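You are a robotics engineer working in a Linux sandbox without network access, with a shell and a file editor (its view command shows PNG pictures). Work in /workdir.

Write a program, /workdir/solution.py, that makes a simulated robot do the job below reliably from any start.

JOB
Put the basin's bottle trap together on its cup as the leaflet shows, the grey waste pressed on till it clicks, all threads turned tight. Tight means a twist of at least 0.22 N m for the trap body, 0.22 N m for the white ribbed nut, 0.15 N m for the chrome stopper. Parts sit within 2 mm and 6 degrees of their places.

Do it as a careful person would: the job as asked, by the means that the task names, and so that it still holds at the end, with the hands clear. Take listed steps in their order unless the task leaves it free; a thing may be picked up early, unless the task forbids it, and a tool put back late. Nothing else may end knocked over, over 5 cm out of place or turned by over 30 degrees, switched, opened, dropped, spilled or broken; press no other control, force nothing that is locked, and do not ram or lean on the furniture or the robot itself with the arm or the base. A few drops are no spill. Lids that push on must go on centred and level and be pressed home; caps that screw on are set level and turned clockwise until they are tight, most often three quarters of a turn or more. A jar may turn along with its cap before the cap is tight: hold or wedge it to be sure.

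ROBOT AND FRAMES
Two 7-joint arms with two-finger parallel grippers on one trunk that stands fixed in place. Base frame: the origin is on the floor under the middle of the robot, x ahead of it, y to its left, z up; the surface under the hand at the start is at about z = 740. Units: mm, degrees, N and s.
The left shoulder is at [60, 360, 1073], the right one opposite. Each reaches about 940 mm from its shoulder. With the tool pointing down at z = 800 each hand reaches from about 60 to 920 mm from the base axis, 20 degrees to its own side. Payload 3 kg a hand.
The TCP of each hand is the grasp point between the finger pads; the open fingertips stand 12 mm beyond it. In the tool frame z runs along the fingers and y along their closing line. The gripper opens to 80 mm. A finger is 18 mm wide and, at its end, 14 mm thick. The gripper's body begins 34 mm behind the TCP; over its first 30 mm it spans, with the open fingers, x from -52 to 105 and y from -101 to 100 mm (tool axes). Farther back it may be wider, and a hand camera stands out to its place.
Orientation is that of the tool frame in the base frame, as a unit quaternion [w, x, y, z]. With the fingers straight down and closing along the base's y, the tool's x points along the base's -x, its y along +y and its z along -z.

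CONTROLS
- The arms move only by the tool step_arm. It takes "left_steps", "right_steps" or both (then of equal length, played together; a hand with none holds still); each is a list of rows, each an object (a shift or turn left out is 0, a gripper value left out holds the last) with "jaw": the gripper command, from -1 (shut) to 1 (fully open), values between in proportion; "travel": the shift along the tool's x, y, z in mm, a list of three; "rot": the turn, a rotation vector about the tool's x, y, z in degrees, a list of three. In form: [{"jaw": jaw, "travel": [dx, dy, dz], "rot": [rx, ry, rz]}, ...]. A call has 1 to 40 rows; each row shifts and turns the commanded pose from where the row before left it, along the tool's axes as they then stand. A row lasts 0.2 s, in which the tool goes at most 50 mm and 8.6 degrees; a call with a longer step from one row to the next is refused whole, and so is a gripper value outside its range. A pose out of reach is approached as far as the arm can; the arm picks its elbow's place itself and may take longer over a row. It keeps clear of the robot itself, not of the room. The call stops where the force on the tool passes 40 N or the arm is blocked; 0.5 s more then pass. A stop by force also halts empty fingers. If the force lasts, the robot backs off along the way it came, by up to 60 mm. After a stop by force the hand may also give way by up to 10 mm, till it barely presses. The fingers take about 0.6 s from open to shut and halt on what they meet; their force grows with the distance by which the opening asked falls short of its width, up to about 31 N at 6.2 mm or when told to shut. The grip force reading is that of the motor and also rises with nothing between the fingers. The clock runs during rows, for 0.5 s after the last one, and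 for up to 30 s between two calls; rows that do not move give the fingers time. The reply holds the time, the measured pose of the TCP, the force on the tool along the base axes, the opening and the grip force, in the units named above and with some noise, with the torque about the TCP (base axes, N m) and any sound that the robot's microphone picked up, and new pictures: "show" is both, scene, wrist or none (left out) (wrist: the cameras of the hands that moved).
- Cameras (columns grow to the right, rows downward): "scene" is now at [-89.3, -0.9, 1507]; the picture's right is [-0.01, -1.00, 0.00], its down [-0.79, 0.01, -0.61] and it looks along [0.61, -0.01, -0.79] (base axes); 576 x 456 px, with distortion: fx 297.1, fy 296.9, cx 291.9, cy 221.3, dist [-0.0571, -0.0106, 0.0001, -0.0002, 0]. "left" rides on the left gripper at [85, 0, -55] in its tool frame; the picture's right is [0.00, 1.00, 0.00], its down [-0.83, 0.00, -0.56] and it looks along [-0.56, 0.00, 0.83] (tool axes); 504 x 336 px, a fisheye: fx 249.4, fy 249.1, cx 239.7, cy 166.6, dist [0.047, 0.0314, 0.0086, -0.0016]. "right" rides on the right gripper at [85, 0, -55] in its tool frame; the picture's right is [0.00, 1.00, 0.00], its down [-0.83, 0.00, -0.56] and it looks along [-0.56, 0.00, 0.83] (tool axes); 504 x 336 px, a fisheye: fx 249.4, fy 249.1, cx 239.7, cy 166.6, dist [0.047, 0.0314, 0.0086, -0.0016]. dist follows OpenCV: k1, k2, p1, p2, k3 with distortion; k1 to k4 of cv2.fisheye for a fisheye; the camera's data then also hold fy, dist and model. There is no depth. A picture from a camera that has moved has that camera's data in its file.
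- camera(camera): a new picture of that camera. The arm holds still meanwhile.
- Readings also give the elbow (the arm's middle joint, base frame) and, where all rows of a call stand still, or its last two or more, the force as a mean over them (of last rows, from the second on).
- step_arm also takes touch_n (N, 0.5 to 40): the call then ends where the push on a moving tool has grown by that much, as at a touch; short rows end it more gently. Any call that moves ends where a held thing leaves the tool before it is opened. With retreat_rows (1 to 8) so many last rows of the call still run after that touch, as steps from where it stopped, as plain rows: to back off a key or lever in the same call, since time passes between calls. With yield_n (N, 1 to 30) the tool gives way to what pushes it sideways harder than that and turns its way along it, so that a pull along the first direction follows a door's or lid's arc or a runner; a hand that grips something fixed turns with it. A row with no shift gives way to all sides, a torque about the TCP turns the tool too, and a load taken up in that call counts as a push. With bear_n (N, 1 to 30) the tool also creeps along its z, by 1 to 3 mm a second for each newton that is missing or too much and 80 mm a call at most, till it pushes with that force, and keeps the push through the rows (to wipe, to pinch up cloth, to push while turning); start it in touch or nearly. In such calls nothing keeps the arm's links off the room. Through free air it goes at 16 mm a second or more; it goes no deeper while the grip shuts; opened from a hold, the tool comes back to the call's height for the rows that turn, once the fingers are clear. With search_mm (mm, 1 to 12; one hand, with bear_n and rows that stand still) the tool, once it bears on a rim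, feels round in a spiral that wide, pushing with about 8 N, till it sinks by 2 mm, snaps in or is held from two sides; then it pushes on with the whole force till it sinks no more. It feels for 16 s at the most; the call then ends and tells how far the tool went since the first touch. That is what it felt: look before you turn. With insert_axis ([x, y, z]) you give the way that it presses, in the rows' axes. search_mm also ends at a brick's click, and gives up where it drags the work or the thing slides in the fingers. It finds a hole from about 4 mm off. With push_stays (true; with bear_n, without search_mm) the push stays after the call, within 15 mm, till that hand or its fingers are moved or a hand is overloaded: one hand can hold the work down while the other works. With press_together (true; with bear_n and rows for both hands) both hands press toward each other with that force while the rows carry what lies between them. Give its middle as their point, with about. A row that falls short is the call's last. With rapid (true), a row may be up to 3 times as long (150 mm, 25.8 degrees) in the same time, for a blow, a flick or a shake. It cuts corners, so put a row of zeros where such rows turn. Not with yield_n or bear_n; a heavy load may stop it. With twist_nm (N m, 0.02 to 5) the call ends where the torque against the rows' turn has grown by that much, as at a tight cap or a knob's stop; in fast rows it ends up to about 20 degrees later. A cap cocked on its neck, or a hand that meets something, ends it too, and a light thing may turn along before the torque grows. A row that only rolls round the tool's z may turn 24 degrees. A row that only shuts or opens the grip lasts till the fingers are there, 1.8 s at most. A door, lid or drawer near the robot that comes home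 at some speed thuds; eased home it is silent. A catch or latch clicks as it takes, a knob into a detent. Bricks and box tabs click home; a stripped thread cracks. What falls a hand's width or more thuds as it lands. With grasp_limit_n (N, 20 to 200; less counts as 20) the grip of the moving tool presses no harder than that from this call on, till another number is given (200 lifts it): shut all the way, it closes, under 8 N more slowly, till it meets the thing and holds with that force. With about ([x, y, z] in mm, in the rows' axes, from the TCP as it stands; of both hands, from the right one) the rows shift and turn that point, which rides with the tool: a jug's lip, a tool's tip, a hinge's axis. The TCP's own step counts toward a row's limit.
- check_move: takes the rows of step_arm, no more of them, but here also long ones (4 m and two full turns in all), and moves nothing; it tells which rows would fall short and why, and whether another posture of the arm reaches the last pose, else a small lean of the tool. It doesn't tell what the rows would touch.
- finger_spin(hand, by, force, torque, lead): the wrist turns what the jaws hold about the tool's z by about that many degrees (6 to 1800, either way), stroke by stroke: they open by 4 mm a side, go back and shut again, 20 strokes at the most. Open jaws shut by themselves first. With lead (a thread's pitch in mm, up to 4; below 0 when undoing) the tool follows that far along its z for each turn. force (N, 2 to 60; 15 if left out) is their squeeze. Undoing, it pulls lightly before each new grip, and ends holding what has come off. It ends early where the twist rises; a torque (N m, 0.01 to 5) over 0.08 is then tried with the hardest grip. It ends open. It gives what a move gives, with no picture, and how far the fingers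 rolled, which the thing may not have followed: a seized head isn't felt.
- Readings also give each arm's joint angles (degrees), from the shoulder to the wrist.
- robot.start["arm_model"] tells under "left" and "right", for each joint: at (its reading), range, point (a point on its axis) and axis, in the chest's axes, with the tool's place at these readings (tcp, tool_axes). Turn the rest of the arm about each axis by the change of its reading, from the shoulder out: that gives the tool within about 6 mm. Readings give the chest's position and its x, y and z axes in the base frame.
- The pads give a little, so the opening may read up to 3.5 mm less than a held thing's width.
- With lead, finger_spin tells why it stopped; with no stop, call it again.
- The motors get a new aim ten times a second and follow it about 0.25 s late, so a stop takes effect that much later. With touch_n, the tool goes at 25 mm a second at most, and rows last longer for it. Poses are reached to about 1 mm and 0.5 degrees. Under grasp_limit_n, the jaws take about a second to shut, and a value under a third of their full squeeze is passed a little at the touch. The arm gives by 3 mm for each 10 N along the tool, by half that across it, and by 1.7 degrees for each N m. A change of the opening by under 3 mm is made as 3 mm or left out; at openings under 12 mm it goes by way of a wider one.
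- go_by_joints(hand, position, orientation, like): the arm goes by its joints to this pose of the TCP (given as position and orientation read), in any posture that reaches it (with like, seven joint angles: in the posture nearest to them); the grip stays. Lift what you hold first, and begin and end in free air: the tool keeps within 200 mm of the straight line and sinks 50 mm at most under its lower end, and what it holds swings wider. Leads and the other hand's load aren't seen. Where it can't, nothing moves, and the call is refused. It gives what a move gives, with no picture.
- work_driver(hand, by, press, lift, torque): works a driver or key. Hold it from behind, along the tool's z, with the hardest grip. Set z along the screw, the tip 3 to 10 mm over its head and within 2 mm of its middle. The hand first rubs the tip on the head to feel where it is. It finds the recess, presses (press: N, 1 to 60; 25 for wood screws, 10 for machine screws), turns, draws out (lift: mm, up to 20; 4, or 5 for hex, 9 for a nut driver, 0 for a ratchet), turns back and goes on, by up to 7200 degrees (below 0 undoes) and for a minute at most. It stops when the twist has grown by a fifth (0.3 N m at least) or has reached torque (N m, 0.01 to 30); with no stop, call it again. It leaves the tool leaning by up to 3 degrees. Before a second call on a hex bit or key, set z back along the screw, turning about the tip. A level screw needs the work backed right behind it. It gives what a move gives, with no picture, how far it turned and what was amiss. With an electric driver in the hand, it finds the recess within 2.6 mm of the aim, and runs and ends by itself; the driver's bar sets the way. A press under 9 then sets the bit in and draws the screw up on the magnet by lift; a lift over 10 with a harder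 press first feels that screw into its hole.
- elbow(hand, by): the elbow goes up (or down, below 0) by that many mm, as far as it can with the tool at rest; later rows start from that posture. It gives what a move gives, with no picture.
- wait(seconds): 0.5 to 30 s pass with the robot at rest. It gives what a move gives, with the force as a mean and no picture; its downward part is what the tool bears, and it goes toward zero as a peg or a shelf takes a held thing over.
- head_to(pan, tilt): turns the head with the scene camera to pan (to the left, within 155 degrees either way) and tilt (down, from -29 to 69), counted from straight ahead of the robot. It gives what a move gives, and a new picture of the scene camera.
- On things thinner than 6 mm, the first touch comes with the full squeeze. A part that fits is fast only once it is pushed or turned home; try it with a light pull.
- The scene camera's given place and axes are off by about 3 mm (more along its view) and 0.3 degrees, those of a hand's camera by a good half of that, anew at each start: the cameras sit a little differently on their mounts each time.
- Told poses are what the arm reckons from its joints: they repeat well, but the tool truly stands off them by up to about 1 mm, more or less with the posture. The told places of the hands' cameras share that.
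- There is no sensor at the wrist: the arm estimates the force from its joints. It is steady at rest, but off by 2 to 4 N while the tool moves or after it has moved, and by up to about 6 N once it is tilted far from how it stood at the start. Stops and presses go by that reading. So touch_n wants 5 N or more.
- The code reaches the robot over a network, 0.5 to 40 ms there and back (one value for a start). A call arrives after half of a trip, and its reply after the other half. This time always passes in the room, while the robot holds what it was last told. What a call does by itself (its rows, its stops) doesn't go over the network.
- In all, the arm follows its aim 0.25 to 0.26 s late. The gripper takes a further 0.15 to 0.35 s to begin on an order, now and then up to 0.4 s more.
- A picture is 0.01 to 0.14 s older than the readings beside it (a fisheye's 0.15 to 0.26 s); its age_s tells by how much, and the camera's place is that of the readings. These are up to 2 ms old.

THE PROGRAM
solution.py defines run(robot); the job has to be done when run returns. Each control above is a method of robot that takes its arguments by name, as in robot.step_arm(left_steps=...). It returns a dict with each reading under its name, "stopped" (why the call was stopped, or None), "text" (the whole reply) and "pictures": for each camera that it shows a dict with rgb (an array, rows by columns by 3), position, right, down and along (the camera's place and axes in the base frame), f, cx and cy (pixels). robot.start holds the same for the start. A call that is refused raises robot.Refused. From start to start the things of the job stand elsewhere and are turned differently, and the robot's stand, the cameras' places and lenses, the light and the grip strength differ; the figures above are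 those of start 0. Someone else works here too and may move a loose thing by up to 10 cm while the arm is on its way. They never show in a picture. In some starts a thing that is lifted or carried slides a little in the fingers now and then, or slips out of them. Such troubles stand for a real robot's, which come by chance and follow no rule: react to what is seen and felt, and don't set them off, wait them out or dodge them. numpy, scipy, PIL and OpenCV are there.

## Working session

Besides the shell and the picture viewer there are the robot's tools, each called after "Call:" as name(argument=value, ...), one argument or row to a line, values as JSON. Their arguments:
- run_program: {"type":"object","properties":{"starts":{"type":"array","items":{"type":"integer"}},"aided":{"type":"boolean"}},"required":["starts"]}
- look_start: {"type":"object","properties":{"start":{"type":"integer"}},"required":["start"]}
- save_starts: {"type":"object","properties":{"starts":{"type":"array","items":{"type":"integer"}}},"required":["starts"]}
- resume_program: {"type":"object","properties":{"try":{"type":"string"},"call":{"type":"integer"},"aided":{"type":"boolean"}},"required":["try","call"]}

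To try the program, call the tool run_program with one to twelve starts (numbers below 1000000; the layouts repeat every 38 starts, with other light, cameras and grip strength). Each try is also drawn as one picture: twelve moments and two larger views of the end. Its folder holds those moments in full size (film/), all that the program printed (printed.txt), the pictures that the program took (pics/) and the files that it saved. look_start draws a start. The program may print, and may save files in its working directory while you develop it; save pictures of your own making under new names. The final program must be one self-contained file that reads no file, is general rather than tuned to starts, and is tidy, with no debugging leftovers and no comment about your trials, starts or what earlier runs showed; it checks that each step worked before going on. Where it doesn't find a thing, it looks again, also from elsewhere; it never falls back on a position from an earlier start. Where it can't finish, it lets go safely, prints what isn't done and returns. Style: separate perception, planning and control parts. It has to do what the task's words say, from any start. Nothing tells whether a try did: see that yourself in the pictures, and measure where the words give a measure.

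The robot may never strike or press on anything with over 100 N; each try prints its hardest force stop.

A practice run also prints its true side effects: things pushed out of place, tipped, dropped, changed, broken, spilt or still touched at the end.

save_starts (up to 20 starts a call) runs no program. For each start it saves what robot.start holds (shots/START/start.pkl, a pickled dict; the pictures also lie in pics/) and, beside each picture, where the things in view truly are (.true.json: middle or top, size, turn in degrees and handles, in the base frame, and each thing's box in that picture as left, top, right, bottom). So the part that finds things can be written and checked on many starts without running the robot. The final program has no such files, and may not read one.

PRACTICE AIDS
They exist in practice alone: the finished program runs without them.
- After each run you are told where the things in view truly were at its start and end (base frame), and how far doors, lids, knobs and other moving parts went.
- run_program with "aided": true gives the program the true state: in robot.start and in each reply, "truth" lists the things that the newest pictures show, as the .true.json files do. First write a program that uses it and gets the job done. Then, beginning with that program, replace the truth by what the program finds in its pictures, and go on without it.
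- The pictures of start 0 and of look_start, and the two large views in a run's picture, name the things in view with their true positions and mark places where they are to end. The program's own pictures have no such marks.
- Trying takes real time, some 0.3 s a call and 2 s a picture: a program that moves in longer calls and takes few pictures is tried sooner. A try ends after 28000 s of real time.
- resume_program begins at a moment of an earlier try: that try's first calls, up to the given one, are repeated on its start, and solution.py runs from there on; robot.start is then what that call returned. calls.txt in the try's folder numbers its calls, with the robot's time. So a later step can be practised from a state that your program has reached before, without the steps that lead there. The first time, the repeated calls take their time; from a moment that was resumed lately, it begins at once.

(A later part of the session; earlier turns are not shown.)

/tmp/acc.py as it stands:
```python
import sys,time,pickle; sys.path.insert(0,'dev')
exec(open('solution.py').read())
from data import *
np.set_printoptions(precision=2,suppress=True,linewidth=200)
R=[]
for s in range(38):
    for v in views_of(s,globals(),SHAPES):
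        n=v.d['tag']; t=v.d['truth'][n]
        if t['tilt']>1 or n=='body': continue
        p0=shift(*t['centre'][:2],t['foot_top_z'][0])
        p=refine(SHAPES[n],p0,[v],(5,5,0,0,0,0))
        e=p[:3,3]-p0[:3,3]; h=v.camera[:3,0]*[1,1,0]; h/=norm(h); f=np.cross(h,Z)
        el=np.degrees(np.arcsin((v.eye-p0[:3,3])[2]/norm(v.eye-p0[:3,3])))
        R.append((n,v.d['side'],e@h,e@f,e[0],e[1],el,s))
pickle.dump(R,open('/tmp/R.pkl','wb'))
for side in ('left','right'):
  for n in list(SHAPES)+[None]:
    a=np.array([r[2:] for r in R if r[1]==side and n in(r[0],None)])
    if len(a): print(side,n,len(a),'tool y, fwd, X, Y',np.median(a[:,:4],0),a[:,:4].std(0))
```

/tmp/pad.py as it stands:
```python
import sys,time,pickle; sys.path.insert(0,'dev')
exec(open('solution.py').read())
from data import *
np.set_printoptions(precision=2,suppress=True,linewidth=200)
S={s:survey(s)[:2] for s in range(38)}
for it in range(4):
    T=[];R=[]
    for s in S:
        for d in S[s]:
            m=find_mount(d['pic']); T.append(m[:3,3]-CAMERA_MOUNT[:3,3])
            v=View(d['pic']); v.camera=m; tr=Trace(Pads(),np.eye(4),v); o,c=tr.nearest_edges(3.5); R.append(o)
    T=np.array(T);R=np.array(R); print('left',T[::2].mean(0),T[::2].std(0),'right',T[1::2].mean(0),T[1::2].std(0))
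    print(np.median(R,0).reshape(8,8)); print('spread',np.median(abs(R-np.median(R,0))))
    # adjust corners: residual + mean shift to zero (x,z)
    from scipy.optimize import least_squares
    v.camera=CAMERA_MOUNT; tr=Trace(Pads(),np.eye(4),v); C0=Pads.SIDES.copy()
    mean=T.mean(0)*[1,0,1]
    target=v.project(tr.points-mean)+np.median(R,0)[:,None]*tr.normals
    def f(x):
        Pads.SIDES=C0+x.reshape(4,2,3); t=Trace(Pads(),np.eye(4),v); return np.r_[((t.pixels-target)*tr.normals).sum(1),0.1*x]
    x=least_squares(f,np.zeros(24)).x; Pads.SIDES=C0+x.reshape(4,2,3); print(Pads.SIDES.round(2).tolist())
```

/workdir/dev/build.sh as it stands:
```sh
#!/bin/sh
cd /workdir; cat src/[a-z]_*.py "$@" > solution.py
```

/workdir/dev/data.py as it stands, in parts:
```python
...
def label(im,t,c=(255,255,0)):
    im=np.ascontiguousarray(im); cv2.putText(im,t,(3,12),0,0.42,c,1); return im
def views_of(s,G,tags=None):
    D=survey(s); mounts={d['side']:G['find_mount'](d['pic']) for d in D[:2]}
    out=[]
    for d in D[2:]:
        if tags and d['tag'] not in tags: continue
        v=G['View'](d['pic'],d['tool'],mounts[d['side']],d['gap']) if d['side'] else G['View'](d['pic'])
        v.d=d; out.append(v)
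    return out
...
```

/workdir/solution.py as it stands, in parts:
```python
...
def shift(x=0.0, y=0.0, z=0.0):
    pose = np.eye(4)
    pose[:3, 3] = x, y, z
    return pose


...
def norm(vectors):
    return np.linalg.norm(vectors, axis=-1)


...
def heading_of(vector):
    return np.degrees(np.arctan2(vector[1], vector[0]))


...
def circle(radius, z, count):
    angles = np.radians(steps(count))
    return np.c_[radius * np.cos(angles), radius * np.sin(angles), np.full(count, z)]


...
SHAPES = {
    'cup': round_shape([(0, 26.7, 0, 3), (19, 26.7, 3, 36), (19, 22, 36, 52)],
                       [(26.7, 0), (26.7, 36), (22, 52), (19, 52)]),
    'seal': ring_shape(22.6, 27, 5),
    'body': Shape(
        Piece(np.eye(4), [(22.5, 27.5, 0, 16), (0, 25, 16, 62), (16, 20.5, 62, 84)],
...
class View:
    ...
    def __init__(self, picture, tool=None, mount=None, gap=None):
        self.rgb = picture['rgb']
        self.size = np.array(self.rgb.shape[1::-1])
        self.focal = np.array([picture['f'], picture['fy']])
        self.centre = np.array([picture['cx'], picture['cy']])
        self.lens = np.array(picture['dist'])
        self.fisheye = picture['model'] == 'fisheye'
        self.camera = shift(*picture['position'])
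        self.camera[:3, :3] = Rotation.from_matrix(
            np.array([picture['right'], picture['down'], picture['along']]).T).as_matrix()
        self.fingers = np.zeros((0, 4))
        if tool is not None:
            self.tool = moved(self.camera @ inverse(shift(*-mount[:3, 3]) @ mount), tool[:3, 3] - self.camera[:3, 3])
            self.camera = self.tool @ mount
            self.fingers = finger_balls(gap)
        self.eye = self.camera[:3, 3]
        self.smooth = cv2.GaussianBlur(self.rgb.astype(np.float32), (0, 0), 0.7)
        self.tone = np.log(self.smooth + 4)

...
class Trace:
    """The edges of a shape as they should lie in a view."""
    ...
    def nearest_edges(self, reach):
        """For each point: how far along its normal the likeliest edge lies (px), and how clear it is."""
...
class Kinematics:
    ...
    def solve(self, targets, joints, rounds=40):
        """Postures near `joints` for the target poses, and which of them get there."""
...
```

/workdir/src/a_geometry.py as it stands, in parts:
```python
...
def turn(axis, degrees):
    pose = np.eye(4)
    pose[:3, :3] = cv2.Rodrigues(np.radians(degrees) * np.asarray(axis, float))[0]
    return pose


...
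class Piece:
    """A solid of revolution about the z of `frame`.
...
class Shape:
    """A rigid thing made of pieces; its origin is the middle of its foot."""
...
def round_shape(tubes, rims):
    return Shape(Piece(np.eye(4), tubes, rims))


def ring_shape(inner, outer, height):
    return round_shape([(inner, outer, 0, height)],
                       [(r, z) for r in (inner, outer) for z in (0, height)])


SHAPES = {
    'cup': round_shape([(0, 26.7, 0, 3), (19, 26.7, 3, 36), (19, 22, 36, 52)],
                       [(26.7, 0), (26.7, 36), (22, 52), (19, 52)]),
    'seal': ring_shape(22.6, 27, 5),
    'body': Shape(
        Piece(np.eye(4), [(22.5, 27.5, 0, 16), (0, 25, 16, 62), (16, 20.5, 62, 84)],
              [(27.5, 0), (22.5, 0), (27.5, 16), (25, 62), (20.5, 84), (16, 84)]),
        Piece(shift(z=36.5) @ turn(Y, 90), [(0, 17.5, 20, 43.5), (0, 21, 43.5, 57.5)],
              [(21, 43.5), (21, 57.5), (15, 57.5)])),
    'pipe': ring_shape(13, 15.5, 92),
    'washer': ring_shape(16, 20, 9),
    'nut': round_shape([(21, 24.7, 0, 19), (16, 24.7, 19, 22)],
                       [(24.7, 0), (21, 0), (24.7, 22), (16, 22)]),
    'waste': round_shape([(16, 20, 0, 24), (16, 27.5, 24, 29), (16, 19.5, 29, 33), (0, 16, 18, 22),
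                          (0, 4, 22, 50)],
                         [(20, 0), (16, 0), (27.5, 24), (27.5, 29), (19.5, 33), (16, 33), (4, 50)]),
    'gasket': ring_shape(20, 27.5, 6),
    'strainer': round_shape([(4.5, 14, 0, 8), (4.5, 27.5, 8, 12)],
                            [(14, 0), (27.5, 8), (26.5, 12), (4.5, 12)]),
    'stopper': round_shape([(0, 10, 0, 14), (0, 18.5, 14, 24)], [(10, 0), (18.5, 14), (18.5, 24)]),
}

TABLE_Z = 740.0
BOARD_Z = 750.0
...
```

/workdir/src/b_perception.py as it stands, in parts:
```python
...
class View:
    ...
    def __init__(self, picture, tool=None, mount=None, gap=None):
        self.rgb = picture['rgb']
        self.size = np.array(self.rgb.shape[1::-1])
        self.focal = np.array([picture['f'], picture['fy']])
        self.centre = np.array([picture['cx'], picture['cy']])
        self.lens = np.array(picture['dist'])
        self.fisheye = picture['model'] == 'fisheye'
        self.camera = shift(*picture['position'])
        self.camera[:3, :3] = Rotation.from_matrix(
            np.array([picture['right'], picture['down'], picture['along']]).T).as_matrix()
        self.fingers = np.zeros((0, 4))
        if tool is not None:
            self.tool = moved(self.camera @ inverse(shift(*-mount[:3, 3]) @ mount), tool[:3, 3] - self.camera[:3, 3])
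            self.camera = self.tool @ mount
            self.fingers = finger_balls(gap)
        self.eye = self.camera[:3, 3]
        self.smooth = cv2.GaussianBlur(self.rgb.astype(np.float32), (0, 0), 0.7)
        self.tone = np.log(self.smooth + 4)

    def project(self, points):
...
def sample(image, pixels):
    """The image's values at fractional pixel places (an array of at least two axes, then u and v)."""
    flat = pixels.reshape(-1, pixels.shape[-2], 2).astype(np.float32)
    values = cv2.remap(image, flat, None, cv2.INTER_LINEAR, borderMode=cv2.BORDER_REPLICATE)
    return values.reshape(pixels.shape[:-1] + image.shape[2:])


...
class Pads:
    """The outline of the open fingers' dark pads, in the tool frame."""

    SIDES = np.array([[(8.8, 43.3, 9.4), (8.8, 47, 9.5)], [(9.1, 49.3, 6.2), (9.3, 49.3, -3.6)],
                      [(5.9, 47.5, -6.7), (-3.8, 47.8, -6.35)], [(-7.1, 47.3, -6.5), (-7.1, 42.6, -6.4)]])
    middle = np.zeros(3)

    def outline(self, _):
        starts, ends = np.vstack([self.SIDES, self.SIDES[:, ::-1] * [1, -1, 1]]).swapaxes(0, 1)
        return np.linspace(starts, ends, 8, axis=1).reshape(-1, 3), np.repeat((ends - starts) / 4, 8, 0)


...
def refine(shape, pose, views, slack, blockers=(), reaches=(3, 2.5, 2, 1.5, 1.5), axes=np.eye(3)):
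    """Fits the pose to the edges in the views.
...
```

```bash
cd /workdir; for c in "- 0.5" "+ 0.5"; do sed "s/self.centre = np.array(\[picture\['cx'\], picture\['cy'\]\])/& $c/" solution.py > /tmp/sol.py; sed 's#open(.solution.py.)#open("/tmp/sol.py")#' /tmp/pad.py > /tmp/p2.py; python3 /tmp/p2.py | tail -11 | grep -E "^left|^\[\[\["; done
```

```text
left [0.05 0.09 0.06] [1.44 0.87 1.83] right [-0.05 -0.06 -0.05] [1.48 0.8  1.89]
[[[8.67, 43.31, 9.24], [8.65, 47.01, 9.32]], [[9.06, 49.23, 6.21], [9.24, 49.22, -3.6]], [[5.89, 47.54, -6.76], [-3.81, 47.86, -6.43]], [[-7.2, 47.29, -6.68], [-7.21, 42.59, -6.6]]]
left [0.05 0.53 0.05] [1.44 0.87 1.83] right [-0.05  0.39 -0.05] [1.48 0.8  1.89]
[[[8.93, 43.29, 9.56], [8.91, 46.99, 9.64]], [[9.15, 49.37, 6.21], [9.32, 49.35, -3.63]], [[5.92, 47.42, -6.6], [-3.78, 47.73, -6.24]], [[-6.99, 47.34, -6.33], [-7.0, 42.64, -6.24]]]
```

```bash
cd /workdir; python3 - <<'EOF'
s=open('src/b_perception.py').read()
i=s.index('    SIDES ='); j=s.index('    middle = np.zeros(3)')
s=s[:i]+'''    SIDES = np.array([[(8.65, 43.3, 9.25), (8.65, 47, 9.3)], [(9.05, 49.2, 6.2), (9.25, 49.2, -3.6)],
                      [(5.9, 47.55, -6.75), (-3.8, 47.85, -6.45)], [(-7.2, 47.3, -6.7), (-7.2, 42.6, -6.6)]])
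'''+s[j:]
s=s.replace("np.array([picture['cx'], picture['cy']])","np.array([picture['cx'], picture['cy']]) - 0.5")
open('src/b_perception.py','w').write(s)
EOF
dev/build.sh; python3 /tmp/acc.py | grep None
cat > /tmp/vote.py <<'EOF'
import sys,time,pickle; sys.path.insert(0,'dev')
exec(open('solution.py').read())
from data import *
acc={}
for s in range(38):
    for v in views_of(s,globals(),SHAPES):
        n=v.d['tag']; t=v.d['truth'][n]
        if t['tilt']>1 or n=='body': continue
        sh=SHAPES[n]; p0=shift(*t['centre'][:2],t['foot_top_z'][0])
        p=refine(sh,p0,[v],(0.3,0.3,0,0,0,0))
        r=np.arange(1,32,0.25); z=np.arange(-3,sh.height+4,0.25) if n!='pipe' else np.r_[np.arange(-3,6,0.25),np.arange(84,97,0.25)]
        a0=heading_of(v.eye-p[:3,3])
        gx=cv2.Sobel(v.smooth,-1,1,0,ksize=1)/2; gy=cv2.Sobel(v.smooth,-1,0,1,ksize=1)/2
        for k,angs in enumerate([range(-100,101,20),range(0,360,30)]):
            tot=0
            for a in angs:
                a=np.radians(a+a0); P=p[:3,3]+np.stack(np.broadcast_arrays(r*np.cos(a),r*np.sin(a),z[:,None]),-1)
                px=v.project(P); d=v.project(P+0.1*np.array([-np.sin(a),np.cos(a),0]))-px; d/=norm(d)[...,None]
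                g=norm(sample(gx,px)*d[...,1:]-sample(gy,px)*d[...,:1])/(sample(v.smooth,px).mean(-1)+25)
                tot=tot+np.sqrt(g)
            acc[n,k]=acc.get((n,k),0)+tot
        acc[n,'z']=z
ims=[]
for n in SHAPES:
    if n=='body': continue
    row=[]
    for k in (0,1):
        m=acc[n,k]; m=(m-m.min())/(m.max()-m.min()); z=acc[n,'z']
        im=cv2.applyColorMap((255*m).astype(np.uint8),cv2.COLORMAP_TURBO)[:,:,::-1]; im=cv2.resize(im,None,fx=2.5,fy=2.5)
        for rr,zz in SHAPES[n].pieces[0].rims: cv2.circle(im,(int(((rr-1)*4+0.5)*2.5),int((np.argmin(abs(z-zz))+0.5)*2.5)),3,(255,255,255),1)
        mx=cv2.dilate(m,np.ones((9,7))); pk=[(float(1+j/4),float(z[i]),round(float(m[i,j]),2)) for i,j in zip(*np.nonzero((m==mx)&(m>0.4)))]
        print(n,k,sorted(pk,key=lambda x:-x[2])[:8])
        row.append(label(im[::-1],n))
    ims.append(np.hstack(row))
ims.sort(key=lambda i:-i.shape[0]); H=[]
rows=[ims[i:i+3] for i in (0,3,6)]
M=np.vstack([np.hstack([np.pad(i,((0,r[0].shape[0]-i.shape[0]+4),(0,6),(0,0))) for i in r]) for r in rows]); cv2.imwrite('v.png',M[:,:,::-1])
EOF
python3 /tmp/vote.py
```

```text
left None 262 tool y, fwd, X, Y [-0.14 -0.19 -0.16  0.08] [0.49 0.63 0.59 0.58]
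right None 308 tool y, fwd, X, Y [-0.06 -0.15  0.03 -0.11] [0.44 0.61 0.51 0.57]
cup 0 [(19.0, 52.0, 1.0), (27.75, 3.25, 0.63), (1.0, 32.75, 0.53), (22.75, 51.75, 0.48), (27.0, 37.25, 0.45)]
cup 1 [(19.0, 52.0, 1.0), (20.25, 54.0, 0.78), (22.5, 51.75, 0.66), (23.75, 48.5, 0.51), (27.75, 3.0, 0.5), (1.0, 32.0, 0.5), (28.75, 9.5, 0.41), (28.5, 39.25, 0.4)]
seal 0 [(22.75, 4.75, 1.0), (27.5, 4.75, 0.86), (23.25, -2.25, 0.68)]
seal 1 [(22.75, 4.75, 1.0), (27.5, 5.0, 0.78), (26.75, 0.0, 0.69), (25.75, -1.25, 0.68), (24.5, -0.25, 0.68)]
pipe 0 [(12.25, 92.0, 1.0), (3.5, 84.0, 0.6), (12.75, 88.0, 0.55), (15.75, 90.75, 0.47)]
pipe 1 [(12.25, 92.0, 1.0), (7.75, 95.75, 0.42)]
washer 0 [(16.25, 8.25, 1.0), (20.25, 8.5, 0.94), (16.25, 2.25, 0.85), (20.75, 1.75, 0.67), (18.5, -2.25, 0.66)]
washer 1 [(16.25, 8.0, 1.0), (20.5, 9.0, 0.83), (16.25, 2.0, 0.74), (19.25, -1.5, 0.7), (20.75, 2.0, 0.67), (23.75, -0.25, 0.5)]
nut 0 [(15.75, 22.0, 1.0), (26.0, 20.5, 0.53), (26.5, 3.0, 0.47), (1.0, 4.5, 0.42)]
nut 1 [(15.75, 22.25, 1.0), (26.25, 20.25, 0.64), (1.0, 3.75, 0.44), (11.5, 14.75, 0.4)]
waste 0 [(4.75, 38.0, 1.0), (16.25, 33.5, 0.97), (15.75, 27.0, 0.72), (28.25, 29.0, 0.67), (16.0, 24.0, 0.66), (3.5, 51.5, 0.62), (4.25, 23.5, 0.6), (19.5, 32.25, 0.54)]
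waste 1 [(16.25, 33.25, 1.0), (4.75, 37.75, 0.84), (5.0, 42.0, 0.77), (5.0, 44.5, 0.77), (3.25, 51.0, 0.76), (18.0, 30.0, 0.67), (28.25, 29.25, 0.66), (15.75, 24.0, 0.57)]
gasket 0 [(20.5, 6.0, 1.0), (11.75, 0.0, 0.83), (28.0, 6.5, 0.75), (28.75, 2.5, 0.68), (30.5, -2.75, 0.64), (7.75, 0.25, 0.61), (17.0, 8.25, 0.53), (1.0, 8.5, 0.52)]
gasket 1 [(20.5, 5.75, 1.0), (28.0, 6.0, 0.86), (12.0, 0.0, 0.79), (29.25, 4.0, 0.78), (7.5, 0.25, 0.65), (13.0, 9.0, 0.54), (15.75, 6.75, 0.53), (25.0, -3.0, 0.49)]
strainer 0 [(4.0, 12.5, 1.0), (28.75, 8.5, 0.76), (12.0, 12.0, 0.46), (27.25, 12.75, 0.44), (1.0, 15.75, 0.44), (17.0, 12.75, 0.42)]
strainer 1 [(4.0, 12.25, 1.0), (29.0, 9.75, 0.7), (1.0, 7.75, 0.67), (1.0, 15.75, 0.57), (27.25, 12.75, 0.55), (12.25, 12.75, 0.47), (17.0, 12.5, 0.44)]
stopper 0 [(18.25, 20.5, 1.0), (18.5, 13.25, 0.69)]
stopper 1 [(18.25, 20.75, 1.0)]
```

View /workdir/v.png

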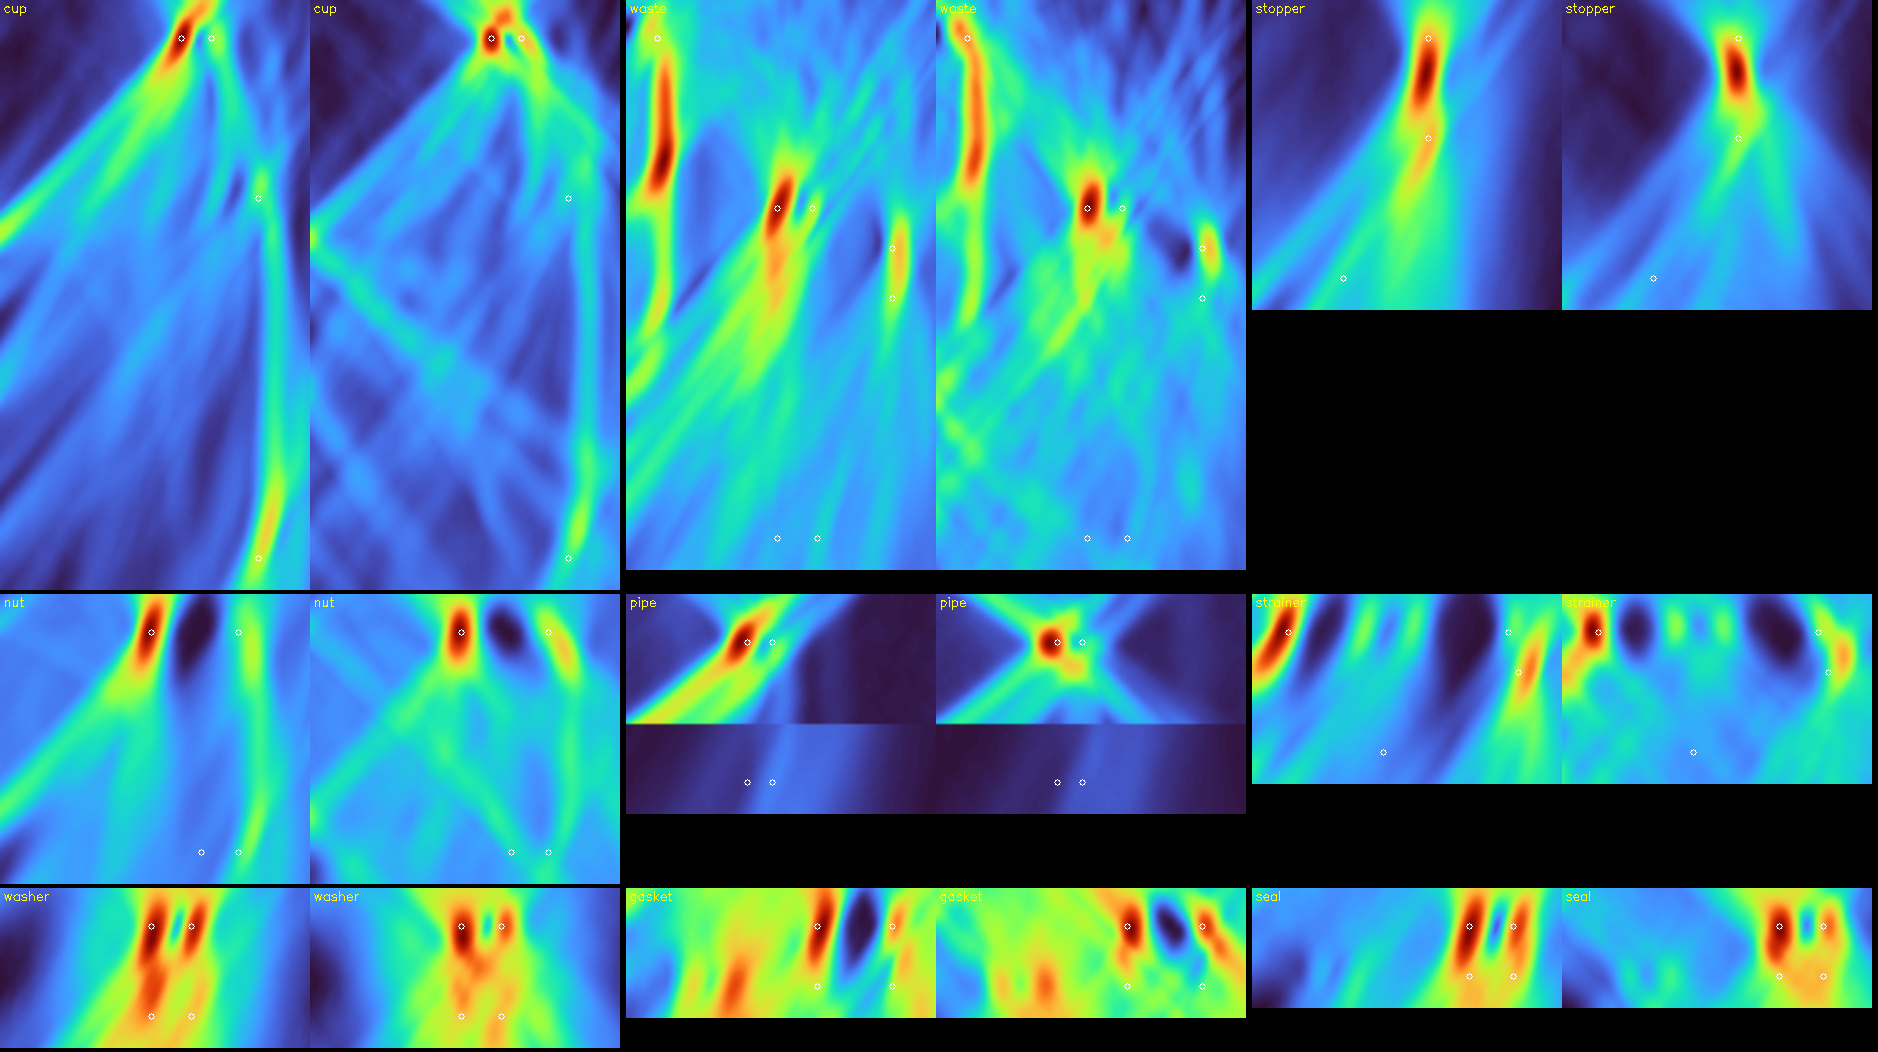

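```bash
cd /workdir; python3 - <<'EOF'
s=open('src/a_geometry.py').read()
i=s.index('SHAPES = {'); j=s.index('TABLE_Z =')
s=s[:i]+'''SHAPES = {
    'cup': round_shape([(0, 27.2, 0, 3), (19, 27.2, 3, 36), (19, 22.3, 36, 52)],
                       [(27.2, 0), (27.2, 36), (22.3, 52), (19, 52)]),
    'seal': ring_shape(22.8, 27.3, 5),
    'body': Shape(
        Piece(np.eye(4), [(22.5, 27.5, 0, 16), (0, 25, 16, 62), (16, 20.5, 62, 84)],
              [(27.5, 0), (22.5, 0), (27.5, 16), (25, 62), (20.5, 84), (16, 84)]),
        Piece(shift(z=36.5) @ turn(Y, 90), [(0, 17.5, 20, 43.5), (0, 21, 43.5, 57.5)],
              [(21, 43.5), (21, 57.5), (15, 57.5)])),
    'pipe': ring_shape(12.5, 15.5, 92),
    'washer': ring_shape(16.2, 20.2, 9),
    'nut': round_shape([(21, 25.6, 0, 19), (16, 25.6, 19, 22)],
                       [(25.6, 0), (21, 0), (25.6, 22), (16, 22)]),
    'waste': round_shape([(16, 20, 0, 24), (16, 27.8, 24, 29), (16.2, 19.5, 29, 33), (0, 16, 18, 22),
                          (0, 4.2, 22, 50)],
                         [(20, 0), (16, 0), (27.8, 24), (27.8, 29), (19.5, 33), (16.2, 33), (4.2, 50)]),
    'gasket': ring_shape(20.4, 27.8, 6),
    'strainer': round_shape([(4, 14, 0, 8), (4, 28, 8, 12)],
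                            [(14, 0), (28, 8), (28, 12), (4, 12)]),
    'stopper': round_shape([(0, 10, 0, 14), (0, 18.2, 14, 21), (0, 8, 21, 24)], [(10, 0), (18.2, 14), (18.2, 21)]),
}

'''+s[j:]
open('src/a_geometry.py','w').write(s)
EOF
dev/build.sh
cat > /tmp/rims.py <<'EOF'
import sys,time,pickle; sys.path.insert(0,'dev')
exec(open('solution.py').read())
from data import *
acc={}; E={}
for s in range(38):
    for v in views_of(s,globals(),SHAPES):
        n=v.d['tag']; t=v.d['truth'][n]
        if t['tilt']>1 or n=='body': continue
        sh=SHAPES[n]; p0=shift(*t['centre'][:2],t['foot_top_z'][0])
        p=refine(sh,p0,[v],(2,2,0,0,0,0))
        h=v.camera[:3,0]*[1,1,0]; h/=norm(h); e=p[:3,3]-p0[:3,3]; E.setdefault(n,[]).append((e@h,e@np.cross(h,Z)))
        tr=Trace(sh,p,v); o,c=tr.nearest_edges(2); L=tr.points-p[:3,3]; r=np.hypot(L[:,0],L[:,1])
        dr=((v.project(tr.points+0.1*L*[1,1,0]/r[:,None])-tr.pixels)*tr.normals).sum(1)*10; dz=((v.project(tr.points+0.1*Z)-tr.pixels)*tr.normals).sum(1)*10
        rims=sh.pieces[0].rims
        for k in range(len(o)):
            key=(round(r[k],1),round(L[k,2],1)); key=key if key in rims else (key[0],'side')
            acc.setdefault(n,{}).setdefault(key,[]).append((dr[k],dz[k],o[k],c[k]))
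for n in acc:
    e=np.array(E[n]); print(n,'bias',e.mean(0).round(2),'std',e.std(0).round(2))
    for key,a in acc[n].items():
        a=np.array(a); x=np.zeros(2)
        if len(a)<30: continue
        for _ in range(8):
            w=a[:,3]/(1+((a[:,2]-a[:,:2]@x)/0.6)**2); x=np.linalg.solve(a[:,:2].T*w@a[:,:2]+np.eye(2)*2,a[:,:2].T*w@a[:,2])
        print('   ',key[0],key[1],'n',len(a),'clear %.2f'%a[:,3].mean(),'dr %.2f dz %.2f'%tuple(x),'mad %.2f'%np.median(abs(a[:,2]-a[:,:2]@x)[a[:,3]>0.2]))
EOF
python3 /tmp/rims.py
```

```text
nut bias [-0.18 -0.12] std [0.49 0.46]
    25.6 -0.0 n 648 clear 0.90 dr 0.06 dz 1.41 mad 0.23
    21.0 0.0 n 378 clear 0.87 dr 0.38 dz 1.33 mad 0.17
    25.6 22.0 n 1440 clear 0.89 dr 0.01 dz -0.94 mad 0.25
    16.0 22.0 n 1000 clear 0.99 dr 0.29 dz 0.39 mad 0.17
    25.6 side n 320 clear 0.94 dr 0.24 dz 0.00 mad 0.30
seal bias [-0.21  0.02] std [0.5  0.51]
    22.8 -0.0 n 1494 clear 0.70 dr 0.40 dz 0.98 mad 0.28
    22.8 5.0 n 2508 clear 0.96 dr 0.27 dz -0.40 mad 0.27
    27.3 -0.0 n 1297 clear 0.80 dr -0.22 dz 0.19 mad 0.32
    27.3 5.0 n 2888 clear 0.93 dr 0.15 dz 0.08 mad 0.14
strainer bias [ 0.05 -0.38] std [0.47 0.58]
    28.0 8.0 n 1008 clear 0.97 dr 0.12 dz 0.46 mad 0.40
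    28.0 12.0 n 2262 clear 0.89 dr 0.11 dz -0.57 mad 0.65
    4.0 12.0 n 580 clear 0.98 dr 0.14 dz 0.40 mad 0.60
pipe bias [ 0.06 -0.59] std [0.52 0.59]
    12.5 92.0 n 1512 clear 0.99 dr 0.43 dz 0.36 mad 0.28
    15.5 -0.0 n 936 clear 0.52 dr 0.04 dz 0.81 mad 0.53
    15.5 92.0 n 1728 clear 0.90 dr 0.43 dz -0.18 mad 0.49
    15.5 side n 2880 clear 0.72 dr 0.13 dz 0.00 mad 0.47
washer bias [-0.1  -0.14] std [0.47 0.6 ]
    16.2 0.0 n 553 clear 0.69 dr 0.50 dz 0.69 mad 0.38
    16.2 9.0 n 1050 clear 0.96 dr 0.20 dz -0.82 mad 0.24
    20.2 -0.0 n 589 clear 0.85 dr -0.17 dz 0.03 mad 0.27
    20.2 9.0 n 1260 clear 0.91 dr 0.11 dz 0.22 mad 0.16
    20.2 side n 168 clear 0.92 dr -0.11 dz -0.00 mad 0.30
gasket bias [-0.13  0.06] std [0.46 0.52]
    20.4 -0.0 n 1334 clear 0.68 dr 0.09 dz 1.12 mad 0.44
    20.4 6.0 n 2280 clear 0.87 dr 0.17 dz -0.39 mad 0.42
    27.8 -0.0 n 1289 clear 0.65 dr 0.27 dz 0.61 mad 0.34
    27.8 6.0 n 2964 clear 0.79 dr 0.11 dz 0.14 mad 0.24
stopper bias [-0.1  -0.36] std [0.48 0.61]
    10.0 -0.0 n 203 clear 0.86 dr 0.35 dz 1.15 mad 0.92
    18.2 14.0 n 939 clear 0.79 dr -0.26 dz -1.27 mad 0.38
    18.2 21.0 n 1944 clear 0.95 dr -0.13 dz 0.21 mad 0.31
waste bias [-0.11 -0.13] std [0.44 0.53]
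    27.8 24.0 n 959 clear 0.74 dr -0.03 dz 1.24 mad 0.32
    27.8 29.0 n 2169 clear 0.84 dr 0.25 dz 0.18 mad 0.19
    19.5 33.0 n 1565 clear 0.69 dr 0.05 dz -0.36 mad 0.41
    16.2 33.0 n 1340 clear 0.95 dr 0.38 dz 0.47 mad 0.32
    4.2 50.0 n 616 clear 0.87 dr -0.46 dz -0.40 mad 0.44
    4.2 side n 672 clear 0.93 dr -0.09 dz 0.00 mad 0.22
    20.0 -0.0 n 469 clear 0.58 dr 0.46 dz 1.02 mad 0.31
cup bias [-0.02  0.14] std [0.51 0.56]
    27.2 -0.0 n 1330 clear 0.93 dr -0.07 dz 1.90 mad 0.25
    27.2 36.0 n 1914 clear 0.82 dr -0.21 dz 0.56 mad 0.52
    22.3 52.0 n 2493 clear 0.83 dr -0.02 dz -0.30 mad 0.38
    19.0 52.0 n 2183 clear 0.96 dr 0.31 dz -0.08 mad 0.24
    27.2 side n 1092 clear 0.93 dr 0.35 dz 0.00 mad 0.23
    22.3 side n 468 clear 0.76 dr 0.42 dz 0.00 mad 0.25
```

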